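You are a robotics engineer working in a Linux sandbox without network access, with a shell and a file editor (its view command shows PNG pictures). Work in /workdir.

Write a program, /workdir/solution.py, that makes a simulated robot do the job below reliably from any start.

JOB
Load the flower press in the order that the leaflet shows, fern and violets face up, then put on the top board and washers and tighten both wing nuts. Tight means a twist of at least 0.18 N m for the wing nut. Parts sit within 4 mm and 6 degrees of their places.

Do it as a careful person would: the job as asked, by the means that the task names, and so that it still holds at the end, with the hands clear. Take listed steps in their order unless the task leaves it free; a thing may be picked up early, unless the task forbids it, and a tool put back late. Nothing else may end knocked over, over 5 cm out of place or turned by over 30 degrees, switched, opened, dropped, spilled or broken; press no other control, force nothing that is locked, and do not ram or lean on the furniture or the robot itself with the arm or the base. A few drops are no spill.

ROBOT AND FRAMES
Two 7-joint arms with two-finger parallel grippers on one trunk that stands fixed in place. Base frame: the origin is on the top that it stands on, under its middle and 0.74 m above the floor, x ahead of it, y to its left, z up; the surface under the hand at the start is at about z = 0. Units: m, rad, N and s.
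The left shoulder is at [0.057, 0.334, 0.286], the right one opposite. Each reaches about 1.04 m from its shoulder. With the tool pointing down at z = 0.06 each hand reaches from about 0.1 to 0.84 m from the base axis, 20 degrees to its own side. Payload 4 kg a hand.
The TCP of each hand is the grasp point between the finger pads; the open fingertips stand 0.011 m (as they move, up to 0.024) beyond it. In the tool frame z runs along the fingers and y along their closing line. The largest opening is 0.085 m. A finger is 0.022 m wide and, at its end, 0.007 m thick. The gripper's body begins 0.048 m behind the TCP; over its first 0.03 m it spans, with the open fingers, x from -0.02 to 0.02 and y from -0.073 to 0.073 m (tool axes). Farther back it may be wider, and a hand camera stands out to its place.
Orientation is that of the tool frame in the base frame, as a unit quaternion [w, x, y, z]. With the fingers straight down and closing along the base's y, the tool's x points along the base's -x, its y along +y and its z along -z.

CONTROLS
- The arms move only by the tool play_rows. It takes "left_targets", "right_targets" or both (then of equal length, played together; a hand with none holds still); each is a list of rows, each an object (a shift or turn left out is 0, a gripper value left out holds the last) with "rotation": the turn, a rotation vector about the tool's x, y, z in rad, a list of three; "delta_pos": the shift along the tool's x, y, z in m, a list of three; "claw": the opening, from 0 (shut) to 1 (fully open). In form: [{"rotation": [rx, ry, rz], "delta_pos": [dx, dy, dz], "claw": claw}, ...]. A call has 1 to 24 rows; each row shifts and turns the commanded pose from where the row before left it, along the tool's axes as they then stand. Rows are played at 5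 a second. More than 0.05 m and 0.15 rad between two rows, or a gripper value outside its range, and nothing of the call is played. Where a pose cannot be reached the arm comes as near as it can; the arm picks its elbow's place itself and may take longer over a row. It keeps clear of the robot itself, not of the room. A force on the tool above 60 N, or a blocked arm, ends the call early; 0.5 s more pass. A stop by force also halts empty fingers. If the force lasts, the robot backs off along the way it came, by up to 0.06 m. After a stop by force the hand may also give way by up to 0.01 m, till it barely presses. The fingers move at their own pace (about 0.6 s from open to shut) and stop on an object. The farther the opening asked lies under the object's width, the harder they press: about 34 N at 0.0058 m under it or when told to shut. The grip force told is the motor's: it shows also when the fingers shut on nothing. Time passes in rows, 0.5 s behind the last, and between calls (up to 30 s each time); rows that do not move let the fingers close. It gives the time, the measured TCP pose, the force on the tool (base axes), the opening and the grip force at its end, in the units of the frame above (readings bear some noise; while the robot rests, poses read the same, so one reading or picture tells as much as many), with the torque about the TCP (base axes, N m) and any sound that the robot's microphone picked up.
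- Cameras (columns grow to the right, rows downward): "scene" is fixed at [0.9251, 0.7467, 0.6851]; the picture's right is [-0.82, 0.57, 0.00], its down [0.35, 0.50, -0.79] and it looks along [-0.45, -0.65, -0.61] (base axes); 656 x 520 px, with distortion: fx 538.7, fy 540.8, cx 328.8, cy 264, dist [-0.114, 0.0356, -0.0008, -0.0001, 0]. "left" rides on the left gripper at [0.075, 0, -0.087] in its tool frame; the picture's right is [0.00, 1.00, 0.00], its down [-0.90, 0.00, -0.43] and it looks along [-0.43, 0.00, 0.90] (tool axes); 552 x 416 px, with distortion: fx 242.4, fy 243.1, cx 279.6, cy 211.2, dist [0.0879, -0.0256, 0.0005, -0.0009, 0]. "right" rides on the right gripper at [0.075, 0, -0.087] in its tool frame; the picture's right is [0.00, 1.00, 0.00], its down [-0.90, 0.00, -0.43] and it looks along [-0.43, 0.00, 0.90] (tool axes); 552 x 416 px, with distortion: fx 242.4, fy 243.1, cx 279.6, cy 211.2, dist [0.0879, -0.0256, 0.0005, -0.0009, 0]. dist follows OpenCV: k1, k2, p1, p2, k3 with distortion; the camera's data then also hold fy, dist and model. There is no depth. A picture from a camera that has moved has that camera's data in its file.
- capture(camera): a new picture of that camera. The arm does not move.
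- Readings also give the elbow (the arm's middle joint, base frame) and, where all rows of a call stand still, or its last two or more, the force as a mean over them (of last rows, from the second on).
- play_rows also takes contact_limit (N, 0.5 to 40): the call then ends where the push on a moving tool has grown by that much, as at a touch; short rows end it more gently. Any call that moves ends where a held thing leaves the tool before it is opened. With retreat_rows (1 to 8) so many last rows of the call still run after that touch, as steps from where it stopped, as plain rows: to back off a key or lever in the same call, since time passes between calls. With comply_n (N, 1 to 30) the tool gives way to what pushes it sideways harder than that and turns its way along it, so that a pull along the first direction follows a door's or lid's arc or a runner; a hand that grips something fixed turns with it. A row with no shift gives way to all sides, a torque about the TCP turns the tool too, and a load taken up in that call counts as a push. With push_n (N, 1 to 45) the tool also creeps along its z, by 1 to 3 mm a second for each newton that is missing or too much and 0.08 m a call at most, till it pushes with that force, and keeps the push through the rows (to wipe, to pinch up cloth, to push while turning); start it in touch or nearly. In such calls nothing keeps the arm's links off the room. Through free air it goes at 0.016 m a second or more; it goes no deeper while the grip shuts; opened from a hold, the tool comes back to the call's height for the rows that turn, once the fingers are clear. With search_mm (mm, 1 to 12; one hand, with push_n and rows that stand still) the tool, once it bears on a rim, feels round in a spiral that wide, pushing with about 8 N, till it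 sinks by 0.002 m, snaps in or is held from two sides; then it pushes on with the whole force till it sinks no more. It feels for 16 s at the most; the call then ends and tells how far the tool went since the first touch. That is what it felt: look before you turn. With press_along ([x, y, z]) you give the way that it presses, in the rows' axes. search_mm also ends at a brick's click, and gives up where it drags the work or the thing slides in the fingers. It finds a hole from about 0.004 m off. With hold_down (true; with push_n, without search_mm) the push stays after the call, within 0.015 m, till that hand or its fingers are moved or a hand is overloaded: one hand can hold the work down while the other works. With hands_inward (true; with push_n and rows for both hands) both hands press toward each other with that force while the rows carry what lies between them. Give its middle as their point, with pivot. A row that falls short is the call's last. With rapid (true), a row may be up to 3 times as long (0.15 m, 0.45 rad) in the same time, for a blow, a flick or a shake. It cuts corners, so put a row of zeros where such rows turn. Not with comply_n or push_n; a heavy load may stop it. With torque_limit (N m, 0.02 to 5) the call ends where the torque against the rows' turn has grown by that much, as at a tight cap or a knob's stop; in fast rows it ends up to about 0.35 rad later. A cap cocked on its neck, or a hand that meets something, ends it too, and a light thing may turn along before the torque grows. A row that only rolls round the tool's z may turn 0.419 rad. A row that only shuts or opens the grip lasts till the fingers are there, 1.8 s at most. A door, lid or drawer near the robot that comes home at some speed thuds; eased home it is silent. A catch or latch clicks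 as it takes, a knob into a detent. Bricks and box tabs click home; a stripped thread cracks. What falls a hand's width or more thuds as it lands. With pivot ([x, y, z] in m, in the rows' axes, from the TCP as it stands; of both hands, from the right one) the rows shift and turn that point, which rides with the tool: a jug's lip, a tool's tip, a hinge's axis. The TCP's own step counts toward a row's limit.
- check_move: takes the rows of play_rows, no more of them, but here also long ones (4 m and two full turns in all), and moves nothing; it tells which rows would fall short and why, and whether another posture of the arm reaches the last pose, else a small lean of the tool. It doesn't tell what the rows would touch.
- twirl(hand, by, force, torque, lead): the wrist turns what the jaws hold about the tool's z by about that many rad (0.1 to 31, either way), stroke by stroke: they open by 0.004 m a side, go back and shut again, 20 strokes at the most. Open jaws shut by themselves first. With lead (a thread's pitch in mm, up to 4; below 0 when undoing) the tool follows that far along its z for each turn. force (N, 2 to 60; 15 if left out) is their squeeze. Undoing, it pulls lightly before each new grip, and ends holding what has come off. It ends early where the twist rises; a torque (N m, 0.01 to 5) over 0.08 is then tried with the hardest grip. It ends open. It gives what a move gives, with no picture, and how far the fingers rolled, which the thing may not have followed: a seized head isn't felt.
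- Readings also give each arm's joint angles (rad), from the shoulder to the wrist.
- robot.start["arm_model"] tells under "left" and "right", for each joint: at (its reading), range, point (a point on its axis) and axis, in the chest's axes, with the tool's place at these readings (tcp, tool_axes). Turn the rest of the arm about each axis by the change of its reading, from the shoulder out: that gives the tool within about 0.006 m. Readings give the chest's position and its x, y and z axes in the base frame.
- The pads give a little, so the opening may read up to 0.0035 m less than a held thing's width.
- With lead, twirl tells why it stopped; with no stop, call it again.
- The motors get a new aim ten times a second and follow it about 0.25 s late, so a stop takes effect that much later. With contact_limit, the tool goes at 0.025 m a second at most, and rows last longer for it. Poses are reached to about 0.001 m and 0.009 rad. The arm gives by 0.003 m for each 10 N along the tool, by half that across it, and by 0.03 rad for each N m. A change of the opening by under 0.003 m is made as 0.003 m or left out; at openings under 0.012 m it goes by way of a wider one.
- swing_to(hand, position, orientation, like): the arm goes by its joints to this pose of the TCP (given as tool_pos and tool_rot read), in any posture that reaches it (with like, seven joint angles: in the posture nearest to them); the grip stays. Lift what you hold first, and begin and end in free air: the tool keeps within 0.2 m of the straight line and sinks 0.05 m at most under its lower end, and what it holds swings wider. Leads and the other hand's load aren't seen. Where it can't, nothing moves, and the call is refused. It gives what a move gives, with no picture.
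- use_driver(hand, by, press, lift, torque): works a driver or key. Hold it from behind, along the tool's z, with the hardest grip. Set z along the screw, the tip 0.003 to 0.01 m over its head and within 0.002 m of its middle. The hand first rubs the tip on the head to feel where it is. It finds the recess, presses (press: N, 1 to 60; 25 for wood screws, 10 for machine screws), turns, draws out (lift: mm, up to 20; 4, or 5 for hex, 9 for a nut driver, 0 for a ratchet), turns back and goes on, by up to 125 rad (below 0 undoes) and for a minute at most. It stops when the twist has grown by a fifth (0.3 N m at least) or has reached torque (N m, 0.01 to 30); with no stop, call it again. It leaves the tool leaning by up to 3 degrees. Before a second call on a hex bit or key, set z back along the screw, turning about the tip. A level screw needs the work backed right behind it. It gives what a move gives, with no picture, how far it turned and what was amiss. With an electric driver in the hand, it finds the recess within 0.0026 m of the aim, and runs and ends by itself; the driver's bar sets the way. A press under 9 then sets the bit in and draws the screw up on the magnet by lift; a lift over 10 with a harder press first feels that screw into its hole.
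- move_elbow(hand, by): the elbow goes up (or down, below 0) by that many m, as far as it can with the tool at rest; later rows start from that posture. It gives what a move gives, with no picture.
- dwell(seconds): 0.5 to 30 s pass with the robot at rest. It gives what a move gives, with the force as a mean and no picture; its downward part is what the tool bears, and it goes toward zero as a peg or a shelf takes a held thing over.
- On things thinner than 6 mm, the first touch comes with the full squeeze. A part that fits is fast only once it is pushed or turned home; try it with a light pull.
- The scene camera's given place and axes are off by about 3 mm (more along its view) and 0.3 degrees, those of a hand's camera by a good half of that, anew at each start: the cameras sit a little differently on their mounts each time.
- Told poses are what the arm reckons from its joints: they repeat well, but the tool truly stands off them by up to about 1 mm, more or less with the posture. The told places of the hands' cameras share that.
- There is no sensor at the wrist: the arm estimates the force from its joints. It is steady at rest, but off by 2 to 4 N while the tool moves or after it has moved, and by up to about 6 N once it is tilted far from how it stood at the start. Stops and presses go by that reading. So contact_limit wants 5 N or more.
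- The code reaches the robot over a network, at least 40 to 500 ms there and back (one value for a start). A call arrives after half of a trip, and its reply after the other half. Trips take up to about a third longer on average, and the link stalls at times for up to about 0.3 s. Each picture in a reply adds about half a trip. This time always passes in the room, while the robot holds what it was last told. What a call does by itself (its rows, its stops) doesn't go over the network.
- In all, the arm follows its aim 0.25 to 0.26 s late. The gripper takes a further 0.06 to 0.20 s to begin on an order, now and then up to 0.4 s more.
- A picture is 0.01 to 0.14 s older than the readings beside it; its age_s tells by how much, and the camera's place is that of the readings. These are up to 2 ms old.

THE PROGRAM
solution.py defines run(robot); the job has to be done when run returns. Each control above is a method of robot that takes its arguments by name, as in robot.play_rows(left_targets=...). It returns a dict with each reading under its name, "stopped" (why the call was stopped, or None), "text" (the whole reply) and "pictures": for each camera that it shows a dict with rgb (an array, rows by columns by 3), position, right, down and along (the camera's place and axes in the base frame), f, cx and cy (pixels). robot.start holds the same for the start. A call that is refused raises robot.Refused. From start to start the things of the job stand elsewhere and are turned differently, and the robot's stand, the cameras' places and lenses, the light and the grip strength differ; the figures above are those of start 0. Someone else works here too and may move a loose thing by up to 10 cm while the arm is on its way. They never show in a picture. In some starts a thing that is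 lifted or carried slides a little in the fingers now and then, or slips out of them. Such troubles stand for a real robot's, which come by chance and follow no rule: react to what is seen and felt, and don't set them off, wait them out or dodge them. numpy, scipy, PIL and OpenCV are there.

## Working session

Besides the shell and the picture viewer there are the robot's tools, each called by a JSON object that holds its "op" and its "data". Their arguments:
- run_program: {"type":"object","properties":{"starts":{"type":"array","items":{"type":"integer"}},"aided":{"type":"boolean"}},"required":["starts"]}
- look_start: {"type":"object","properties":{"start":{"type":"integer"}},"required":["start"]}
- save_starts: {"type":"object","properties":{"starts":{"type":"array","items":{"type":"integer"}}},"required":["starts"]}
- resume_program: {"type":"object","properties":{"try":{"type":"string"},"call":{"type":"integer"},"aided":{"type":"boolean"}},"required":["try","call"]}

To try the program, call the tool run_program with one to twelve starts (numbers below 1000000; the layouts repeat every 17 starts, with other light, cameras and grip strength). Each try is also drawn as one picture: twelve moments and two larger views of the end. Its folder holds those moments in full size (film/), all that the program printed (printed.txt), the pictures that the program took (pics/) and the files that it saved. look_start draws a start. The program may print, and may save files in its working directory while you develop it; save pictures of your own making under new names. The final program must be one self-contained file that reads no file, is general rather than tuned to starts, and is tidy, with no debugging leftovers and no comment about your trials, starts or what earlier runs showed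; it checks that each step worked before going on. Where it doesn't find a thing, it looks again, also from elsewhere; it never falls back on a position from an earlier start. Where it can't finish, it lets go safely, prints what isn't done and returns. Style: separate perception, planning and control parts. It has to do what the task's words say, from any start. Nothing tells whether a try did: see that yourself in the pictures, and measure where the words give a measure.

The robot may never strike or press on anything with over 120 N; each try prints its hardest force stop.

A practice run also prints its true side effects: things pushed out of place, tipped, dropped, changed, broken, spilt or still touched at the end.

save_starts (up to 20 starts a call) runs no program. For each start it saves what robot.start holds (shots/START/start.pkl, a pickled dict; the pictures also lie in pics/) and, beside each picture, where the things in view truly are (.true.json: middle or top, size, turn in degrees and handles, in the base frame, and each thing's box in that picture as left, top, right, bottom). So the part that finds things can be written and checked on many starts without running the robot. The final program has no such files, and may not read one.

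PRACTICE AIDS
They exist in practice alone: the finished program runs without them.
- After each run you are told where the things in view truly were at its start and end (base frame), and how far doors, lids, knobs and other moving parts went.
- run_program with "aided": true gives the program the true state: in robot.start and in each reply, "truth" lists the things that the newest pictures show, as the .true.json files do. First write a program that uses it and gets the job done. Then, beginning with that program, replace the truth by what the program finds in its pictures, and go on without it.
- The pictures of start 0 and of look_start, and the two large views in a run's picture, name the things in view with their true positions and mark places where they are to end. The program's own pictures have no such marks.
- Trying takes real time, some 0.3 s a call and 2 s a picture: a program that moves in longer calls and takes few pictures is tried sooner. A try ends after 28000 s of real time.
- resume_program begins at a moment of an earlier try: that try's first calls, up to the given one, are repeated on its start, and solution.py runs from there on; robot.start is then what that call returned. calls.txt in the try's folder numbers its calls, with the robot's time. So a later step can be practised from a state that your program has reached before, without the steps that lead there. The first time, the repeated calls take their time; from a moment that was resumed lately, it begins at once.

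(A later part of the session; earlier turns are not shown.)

```bash
cd /workdir && grep -E 'twirl|noise|ccw|cw|shut|step|open|measure_nut' runs/026_start8/trace.txt | cut -c1-220 | head -120
```

```text
 498.6 shut left 0.0540 -> None gap 0.054 F 24.7 [396.8  75.   54.9][107.1  28.1  -0.3]
 503.7 measure_nut_on_stud right 0 -> <wing nut [444.1 -80.6  55.4] y-159.7 t0.0 r0 s0.68> 
 513.9 shut right 0.0360 -> None gap 0.0359 F 23.7 [443.6 -80.4  85.4][-69.6   0.1   0.1]
 513.9     twirl None 
 581.1 twirl 17.628 6 None [444.4 -81.5  83.2][-0.  -0.6 -0.1] 0.0537 [([0.423, -0.012, 0.032], 107.0), ([0.444, -0.081, 0.063], -89.0), ([0.402, 0.057, 0.066], -164.0)]
 586.5 measure_nut_on_stud right 0 -> <wing nut [443.3 -81.5  51.4] y-89.6 t0.0 r0 s0.67> 
 597.8 shut right 0.0360 -> None gap 0.0359 F 23.5 [443.7 -82.   81.8][180.3  -0.1   0. ]
 597.8     twirl None 
 662.6 twirl 15.708 6 None [442.7 -82.7  80.1][360.3   0.6  -0.6] 0.0537 [([0.423, -0.013, 0.032], 107.0), ([0.444, -0.082, 0.06], 91.0), ([0.403, 0.056, 0.066], -164.0)]
 668.8 measure_nut_on_stud right 0 -> <wing nut [443.  -82.3  51.3] y-89.3 t0.0 r0 s0.67> 
 678.6 shut right 0.0360 -> None gap 0.0359 F 23.3 [443.1 -81.9  81.9][540.7   0.2   0.1]
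 678.6     twirl the grip shut on nothing 
 709.8 twirl 3.805 3 the grip shut on nothing [442.9 -81.8  77.9][563.   -0.1  -0.1] 0.0124 [([0.423, -0.013, 0.032], 107.0), ([0.444, -0.082, 0.06], -135.0), ([0.403, 0.056, 0.066], -164.0)]
 714.4 measure_nut_on_stud right 0 -> <wing nut [443.4 -84.2  49.6] y-136.0 t0.0 r0 s0.65> 
 724.8 noise 0.5 ([-0.112, -0.03], [0.007, 0.007], [1.6, -0.6, -1.5])
 746.5 noise 3 ([-0.11, -0.033], [0.008, 0.007], [1.5, -0.7, -1.6])
 756.3 ccw ([0.001, -0.012], [0.003, 0.008], [0.8, -1.0, -0.8])
 766.1 cw ([0.012, -0.004], [0.004, 0.009], [1.0, -0.3, -1.9])
 772.2 shut right 0.0140 -> None gap 0.0135 F 24.4 [443.1 -84.3  77.3][584.    0.    0.1]
 781.2 shut ([0.025, -0.002], [0.02, 0.018], [1.5, -0.8, 1.1])
 791.0 step 0 576.5 0.0135 ([-0.061, 0.061], [0.021, 0.023], [-0.4, -0.5, 0.2]) [([0.424, -0.014, 0.032], 107.0), ([0.445, -0.083, 0.06], -135.0), ([0.403, 0.055, 0.066], -164.0)]
 801.0 step 1 568.7 0.0132 ([-0.05, 0.078], [0.01, 0.016], [1.0, -1.5, -1.2]) [([0.424, -0.014, 0.032], 107.0), ([0.445, -0.083, 0.06], -135.0), ([0.403, 0.055, 0.066], -164.0)]
 810.9 step 2 562.1 0.0127 ([0.141, -0.062], [0.045, 0.027], [0.7, -1.4, 0.1]) [([0.424, -0.014, 0.032], 107.0), ([0.444, -0.083, 0.06], -135.0), ([0.403, 0.055, 0.066], -164.0)]
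 820.9 step 3 554.8 0.0132 ([0.11, -0.111], [0.071, 0.056], [-0.1, -1.2, 0.2]) [([0.424, -0.014, 0.032], 106.0), ([0.444, -0.083, 0.06], -143.0), ([0.403, 0.055, 0.066], -164.0)]
 831.0 step 4 547.7 0.0132 ([0.308, 0.014], [0.051, 0.056], [-0.2, -0.8, -0.5]) [([0.424, -0.014, 0.032], 106.0), ([0.444, -0.083, 0.06], -149.0), ([0.403, 0.055, 0.066], -165.0)]
 841.0 step 5 540.3 0.0132 ([0.308, 0.071], [0.081, 0.062], [-0.7, -0.8, 0.4]) [([0.424, -0.014, 0.032], 106.0), ([0.444, -0.083, 0.06], -157.0), ([0.404, 0.055, 0.066], -164.0)]
 851.0 step 6 533.1 0.0135 ([0.348, 0.106], [0.078, 0.096], [1.0, -0.3, -0.9]) [([0.424, -0.014, 0.032], 106.0), ([0.444, -0.083, 0.06], -164.0), ([0.404, 0.055, 0.066], -165.0)]
 861.0 step 7 525.7 0.0135 ([0.436, 0.061], [0.066, 0.052], [-1.2, -2.0, -1.1]) [([0.424, -0.014, 0.032], 106.0), ([0.444, -0.083, 0.06], -171.0), ([0.404, 0.055, 0.066], -165.0)]
 870.9 step 8 518.2 0.0143 ([0.52, 0.022], [0.084, 0.052], [0.0, -0.7, -1.5]) [([0.424, -0.014, 0.032], 106.0), ([0.444, -0.083, 0.06], -178.0), ([0.404, 0.055, 0.066], -165.0)]
 880.9 step 9 511.0 0.0157 ([0.615, -0.031], [0.057, 0.055], [-1.9, -1.3, -0.5]) [([0.423, -0.014, 0.032], 106.0), ([0.443, -0.084, 0.06], 178.0), ([0.404, 0.055, 0.066], -165.0)]
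 890.8 step 10 503.3 0.0159 ([0.48, 0.011], [0.141, 0.121], [-0.8, -2.3, 0.0]) [([0.423, -0.014, 0.032], 106.0), ([0.443, -0.084, 0.06], 166.0), ([0.404, 0.055, 0.066], -165.0)]
 900.8 step 11 495.3 0.0135 ([0.349, 0.152], [0.056, 0.061], [-0.2, -2.0, -0.5]) [([0.424, -0.014, 0.032], 106.0), ([0.444, -0.083, 0.06], 158.0), ([0.404, 0.055, 0.066], -165.0)]
 910.7 step 12 487.8 0.0132 ([0.249, 0.251], [0.061, 0.044], [-1.5, -3.0, -0.6]) [([0.424, -0.014, 0.032], 106.0), ([0.444, -0.083, 0.06], 150.0), ([0.404, 0.055, 0.066], -165.0)]
 920.8 step 13 480.4 0.0132 ([0.146, 0.264], [0.04, 0.029], [-0.2, -1.5, -1.2]) [([0.424, -0.014, 0.032], 106.0), ([0.444, -0.083, 0.06], 143.0), ([0.404, 0.055, 0.066], -165.0)]
 931.9 open ([-0.114, 0.109], [0.007, 0.008], [0.7, 0.7, -0.4])
 959.8 shut right 0.0540 -> None gap 0.054 F 24.5 [ 448.4 -103.6   54.8][466.3 -35.2   0.3]
 965.3 measure_nut_on_stud left 1 -> <wing nut [403.   54.3  57.4] y-165.6 t0.0 r0 s0.69> 
 973.8 shut left 0.0360 -> None gap 0.0359 F 24.3 [403.4  53.8  88.2][104.3   0.    0.2]
 973.8     twirl None 
1038.2 twirl 15.708 6 None [403.8  54.1  85.5][284.2  -0.5   0.1] 0.054 [([0.423, -0.015, 0.032], 106.0), ([0.442, -0.084, 0.06], 143.0), ([0.403, 0.055, 0.063], 15.0)]
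1044.4 measure_nut_on_stud left 1 -> <wing nut [402.6  55.   55.2] y-164.7 t0.0 r0 s0.69> 
1056.2 shut left 0.0360 -> None gap 0.0359 F 24.6 [402.8  55.   85.4][465.2   0.    0.3]
1056.2     twirl None 
1121.2 twirl 15.708 6 None [403.6  54.5  82.1][645.   -0.4   0.4] 0.054 [([0.423, -0.015, 0.032], 106.0), ([0.442, -0.084, 0.06], 143.0), ([0.403, 0.055, 0.061], -164.0)]
1127.6 measure_nut_on_stud left 1 -> <wing nut [403.   55.   51.5] y-164.1 t0.0 r0 s0.65> 
1137.6 shut left 0.0360 -> None gap 0.0359 F 24.1 [403.1  55.4  82.2][825.8   0.    0.3]
1137.6     twirl the grip shut on nothing 
1171.3 twirl 5.603 3 the grip shut on nothing [404.7  54.9  77.6][745.7  -0.4   0.2] 0.0127 [([0.423, -0.015, 0.032], 105.0), ([0.442, -0.084, 0.06], 143.0), ([0.404, 0.054, 0.06], -132.0)]
1175.2 measure_nut_on_stud left 1 -> <wing nut [402.4  55.5  52.9] y-132.9 t0.0 r0 s0.63> 
1185.6 noise 0.5 ([0.062, -0.202], [0.004, 0.089], [-0.3, -0.1, -2.1])
1207.4 noise 3 ([0.063, -0.045], [0.005, 0.053], [-0.3, -0.1, -2.1])
1217.1 ccw ([0.068, -0.208], [0.004, 0.107], [-0.7, 1.7, -1.1])
1227.0 cw ([0.062, -0.214], [0.004, 0.097], [-1.1, 2.5, -2.0])
1233.6 shut left 0.0140 -> None gap 0.0135 F 22.7 [402.8  55.   81.1][766.8  -0.    0.3]
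1242.5 shut ([0.148, -0.156], [0.01, 0.164], [-1.6, 3.2, -0.9])
1252.4 step 0 759.4 0.0135 ([0.227, 0.061], [0.01, 0.167], [1.1, -0.9, 0.3]) [([0.422, -0.014, 0.032], 106.0), ([0.442, -0.083, 0.06], 143.0), ([0.402, 0.056, 0.06], -132.0)]
1262.3 step 1 751.8 0.0132 ([0.045, -0.078], [0.011, 0.128], [-0.4, 1.0, -2.5]) [([0.422, -0.014, 0.032], 106.0), ([0.442, -0.083, 0.06], 143.0), ([0.402, 0.056, 0.06], -132.0)]
1272.2 step 2 745.0 0.0127 ([0.148, -0.058], [0.041, 0.169], [0.8, 1.1, 0.8]) [([0.422, -0.014, 0.032], 106.0), ([0.442, -0.083, 0.06], 143.0), ([0.403, 0.056, 0.06], -133.0)]
1282.2 step 3 737.6 0.0127 ([0.399, -0.09], [0.059, 0.185], [1.3, 0.2, -2.3]) [([0.422, -0.014, 0.032], 106.0), ([0.442, -0.083, 0.06], 143.0), ([0.403, 0.056, 0.06], -140.0)]
1292.2 step 4 730.6 0.0132 ([0.534, -0.139], [0.077, 0.115], [-0.6, -0.1, -1.2]) [([0.422, -0.014, 0.032], 105.0), ([0.442, -0.083, 0.06], 143.0), ([0.403, 0.056, 0.06], -146.0)]
1302.1 step 5 723.0 0.0132 ([0.2, 0.052], [0.059, 0.139], [2.4, -0.3, -1.6]) [([0.422, -0.014, 0.032], 106.0), ([0.441, -0.083, 0.06], 143.0), ([0.402, 0.056, 0.06], -154.0)]
1312.0 step 6 715.8 0.0132 ([0.34, -0.102], [0.09, 0.127], [-0.8, -0.2, -3.3]) [([0.422, -0.014, 0.032], 106.0), ([0.442, -0.083, 0.06], 143.0), ([0.403, 0.056, 0.06], -161.0)]
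1322.0 step 7 708.4 0.0135 ([0.404, -0.065], [0.048, 0.143], [2.8, 1.4, -1.3]) [([0.422, -0.014, 0.032], 106.0), ([0.441, -0.083, 0.06], 143.0), ([0.403, 0.056, 0.06], -169.0)]
1331.9 step 8 701.2 0.0135 ([0.385, -0.152], [0.063, 0.115], [1.3, 0.3, -0.8]) [([0.422, -0.013, 0.032], 105.0), ([0.441, -0.083, 0.06], 143.0), ([0.403, 0.056, 0.06], -176.0)]
1341.9 step 9 693.7 0.0143 ([0.444, -0.071], [0.085, 0.082], [2.3, 1.1, -2.9]) [([0.422, -0.014, 0.032], 105.0), ([0.441, -0.083, 0.06], 143.0), ([0.403, 0.056, 0.06], 177.0)]
1351.8 step 10 686.3 0.0149 ([0.804, -0.175], [0.032, 0.071], [0.3, -0.6, -2.3]) [([0.423, -0.013, 0.032], 105.0), ([0.441, -0.083, 0.06], 143.0), ([0.404, 0.056, 0.06], 172.0)]
1361.9 step 11 678.5 0.014 ([0.576, -0.086], [0.047, 0.159], [2.2, 3.6, -3.0]) [([0.423, -0.014, 0.032], 105.0), ([0.441, -0.083, 0.06], 143.0), ([0.404, 0.056, 0.06], 163.0)]
1372.4 step 12 671.2 0.0159 ([0.595, -0.111], [0.055, 0.138], [2.5, 3.2, -1.1]) [([0.423, -0.014, 0.032], 105.0), ([0.442, -0.083, 0.06], 143.0), ([0.404, 0.056, 0.06], 158.0)]
1382.8 step 13 663.9 0.0173 ([0.712, -0.228], [0.055, 0.133], [0.7, 0.4, -1.5]) [([0.423, -0.014, 0.032], 105.0), ([0.442, -0.083, 0.06], 142.0), ([0.405, 0.056, 0.06], 152.0)]
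1393.8 open ([0.125, -0.082], [0.005, 0.015], [-1.4, -0.7, -1.0])
```

```bash
cd /workdir && wc -l src/*.py && cat dev/exp2.py && cat src/00_common.py
```

```text
   162 src/00_common.py
   429 src/10_perception.py
   176 src/11_brass.py
   277 src/20_planning.py
   240 src/21_grasps.py
   314 src/30_control.py
   204 src/40_scout.py
   286 src/41_skills.py
   146 src/42_job.py
  2234 total

def tq(w,n=8,s=0.5):
    z=[]
    for _ in range(n):
        w.robot.r.dwell(seconds=s) if False else None
        r=w.robot.r.dwell(seconds=s); w.readings.update(r); z.append((w.reading('wrist_torque')[2],w.other.reading('wrist_torque')[2]))
    return np.round(np.mean(z,0),3).tolist(),np.round(np.std(z,0),3).tolist(),w.reading('wrist_force')
def tru(w):
    w.look(); return [(t['centre'],t['yaw']) for t in LOG[-1][1].get('truth',[]) if t['name'] in('wing nut','press base')]
def main_resume(robot):
    job=Job(robot); restore(job,STATE); hands=job.hands
    for a in job.arms: a.command=a.pose
    for end in (0,1):
        job.recover(); studs=studs_of(job.layout.press)
        worker=max(job.arms,key=lambda arm:(studs[end]-studs[1-end])@unit(shoulder(arm.side)-studs[end]))
        hands.hold_press(worker.other,end)
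        for k in range(5):
            nut=hands.measure_nut_on_stud(worker,end); hands.grip_nut_on_stud(worker,nut)
            r=worker.call('twirl',hand=worker.name,by=31,force=30,lead=1.0); worker.command=worker.pose
            T('twirl',r['fingers rolled'],r['strokes'],r['stopped'],fmt(worker.pose),worker.gap,tru(worker)); worker.rise(0.04)
            if r['stopped']: break
        nut=hands.measure_nut_on_stud(worker,end)
        at=nut.to_world((0.004+fingertip_depth(0.014))*UP)
        grasps=[Grasp(np.array([*at,nut.yaw+t,0,0]),0.014,0.028) for t in (0,np.pi)]
        g=begin(ranked([Option(worker,[raised(g.pose,0.04),raised(g.pose,0.04)-[0,0,0,2.2,0,0]],[g.pose],gap=g.opening,detail=g) for g in grasps],together=True),together=True).detail
        T('noise 0.5',tq(worker)); T('noise 3',tq(worker,6,3))
        worker.go(worker.command+[0,0,0,0.1,0,0]); T('ccw',tq(worker)); worker.go(worker.command-[0,0,0,0.1,0,0]); T('cw',tq(worker))
        worker.close_on(g); T('shut',tq(worker))
        for k in range(14):
            worker.go(worker.command-[0,0,0,0.13,0,0]); T('step',k,round(np.degrees(worker.pose[3]),1),worker.gap,tq(worker),tru(worker))
            if worker.gap>0.0165: break
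        worker.let_go(); T('open',tq(worker))
        worker.rise(0.06); worker.park(); worker.other.let_go(0.02); worker.other.rise(0.08)
G['main']=main_resume
"""Load a flower press as its leaflet shows and tighten both wing nuts.

The file has four parts: perception (pictures to poses), planning (reach, clearance, routes and
grasps), control (arm motions) and the job, which strings them together and checks every step.

Lengths are in metres and angles in radians. A tool pose is the vector (x, y, z, yaw, pitch, roll):
with all angles zero the fingers point straight down and the hand's camera is on the robot's side of
them; a positive pitch lifts that camera.
"""
import copy
import itertools
from contextlib import suppress
from dataclasses import dataclass, field
from functools import cache, cached_property

import cv2
import numpy as np
from scipy import ndimage
from scipy.optimize import least_squares, linear_sum_assignment, minimize
from scipy.spatial.transform import Rotation

# ======================================================================================
# Dimensions and small helpers
# ======================================================================================

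BASE_SIZE = (0.196, 0.076, 0.020)
STUD_OFFSET = 0.072                 # from the middle of the press to each stud
STUD_RADIUS, STUD_TOP = 0.003, 0.064
RACK_SIZE = (0.260, 0.316, 0.006)   # the plate; its rails run along the second axis
RAIL_TOP, RAIL_WIDTH, RAIL_SPACING = 0.014, 0.010, 0.090
RAILS_MIDDLE = 0.026                # from the middle of the plate
PEG_COLLAR = 0.0142                 # the height at which a washer lies on its peg
LEAFLET_WIDTH, LEAFLET_LENGTH, LEAFLET_LEAN = 0.42, 0.305, np.radians(30)
LAYER_SIZE = {"vent card": (0.172, 0.050, 0.003),
              "fern blotter": (0.172, 0.050, 0.002),
              "violet blotter": (0.172, 0.050, 0.002),
              "cover blotter": (0.172, 0.050, 0.002),
              "top board": (0.196, 0.054, 0.012)}
LAYER_COUNT = {"vent card": 3, "cover blotter": 2, "fern blotter": 1, "violet blotter": 1, "top board": 1}
SETTLING = 0.0001                   # a stacked layer adds this much less than its thickness
FULL_STACK = sum((LAYER_SIZE[kind][2] - SETTLING) * count for kind, count in LAYER_COUNT.items())
WASHER_RADIUS, WASHER_BORE, WASHER_THICKNESS = 0.009, 0.0033, 0.0016
HUB_RADIUS, HUB_HEIGHT, NUT_BORE = 0.007, 0.010, 0.003
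NUT_SPAN, NUT_HEIGHT, WING_THICKNESS = 0.036, 0.019, 0.003
WING_OUTLINE = np.array([(5.7, 1.8), (12.2, 4.3), (18.0, 12.0), (17.8, 17.0), (14.3, 19.0),
                         (9.3, 16.2), (5.7, 9.7)]) / 1000     # (out from the axis, up from the foot)
WING_TIP_HEIGHT = 0.0145            # middle of the flat on a wing's tip
FREE_RUN = 0.007                    # a nut slides this far onto its stud before the thread takes
THREAD_PITCH = 0.001

SIDES = {"left": 1, "right": -1}
MAX_GAP = 0.085
PAD_HALF_WIDTH = 0.011
CAMERA_OFFSET = np.array([0.0751, 0.0, -0.0875])
CAMERA_AXIS = np.array([-0.4302, 0.0, 0.9027])
UP = np.array([0.0, 0.0, 1.0])


class Trouble(Exception):
    """A step did not work out; the caller may look again and retry it."""


def wrap(angle, period=2 * np.pi):
    return (angle + period / 2) % period - period / 2


def unit(vector):
    return vector / np.maximum(np.linalg.norm(vector, axis=-1, keepdims=True), 1e-12)


def heading(angle):
    return np.array([np.cos(angle), np.sin(angle), 0.0])


def turn(rotation_vector):
    return cv2.Rodrigues(np.asarray(rotation_vector, float))[0]


def turn_z(angle):
    c, s = np.cos(angle), np.sin(angle)
    return np.array([[c, -s, 0.0], [s, c, 0.0], [0.0, 0.0, 1.0]])


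def tool_axes(pose):
    """The tool's x, y and z as columns, for one pose or for an array of poses."""
    return Rotation.from_euler("ZYX", np.asarray(pose, float)[..., 3:] + [0, np.pi, 0]).as_matrix()


def tool_pose(position, axes, near_yaw=0.0):
    """The inverse of tool_axes, with the yaw on the branch nearest to near_yaw."""
    yaw, pitch, roll = Rotation.from_matrix(axes @ np.diag([-1.0, 1.0, -1.0])).as_euler("ZYX")
    return np.array([*position, near_yaw + wrap(yaw - near_yaw), pitch, -roll])


def shifted(pose, shift):
    return np.concatenate([pose[:3] + shift, pose[3:]])


def raised(pose, height):
    return shifted(pose, height * UP)


def backed(pose, distance):
    """This pose, drawn back along the fingers."""
    return shifted(pose, -distance * tool_axes(pose)[:, 2])


def fingertip_depth(gap):
    """How far the fingertips stand beyond the TCP at this opening."""
    return np.interp(gap, [0.0, 0.017, 0.036, 0.050, 0.064, 0.075, 0.085],
                     [0.0240, 0.0242, 0.0229, 0.0210, 0.0178, 0.0145, 0.0108])


@dataclass(eq=False)
class Body:
    """The pose of a thing: a point of it and its axes (as columns)."""
    position: np.ndarray
    axes: np.ndarray
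    kind: str = ""
    score: float = 0.0

    @classmethod
    def level(cls, x, y, z, yaw, kind="", score=0.0):
        return cls(np.array([x, y, z], float), turn_z(yaw), kind, score)

    @property
    def yaw(self):
        return np.arctan2(self.axes[1, 0], self.axes[0, 0])

    @property
    def tilt(self):
        return np.arccos(np.clip(self.axes[2, 2], -1, 1))

    def to_world(self, points):
        return self.position + np.asarray(points, float) @ self.axes.T

    def to_local(self, points):
        return (np.asarray(points, float) - self.position) @ self.axes

    def moved(self, shift, rotation_vector):
        """This pose after a shift and a turn, both given in its own axes."""
        return Body(self.to_world(shift), self.axes @ turn(rotation_vector), self.kind, self.score)

    def seen_from(self, frame):
        return Body(frame.to_local(self.position), frame.axes.T @ self.axes, self.kind, self.score)

    def carried_by(self, frame):
        return Body(frame.to_world(self.position), frame.axes @ self.axes, self.kind, self.score)


TOOL_IN_CAMERA = Body(np.zeros(3), np.eye(3)).seen_from(
    Body(CAMERA_OFFSET, np.column_stack([[0, 1, 0], np.cross(CAMERA_AXIS, [0, 1, 0]), CAMERA_AXIS])))


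def tool_frame(pose):
    return Body(np.array(pose[:3]), tool_axes(pose))


def pose_for(held, target):
    """The tool pose that brings a held thing, given in tool axes, to target."""
    axes = target.axes @ held.axes.T
    return tool_pose(target.position - axes @ held.position, axes)
```

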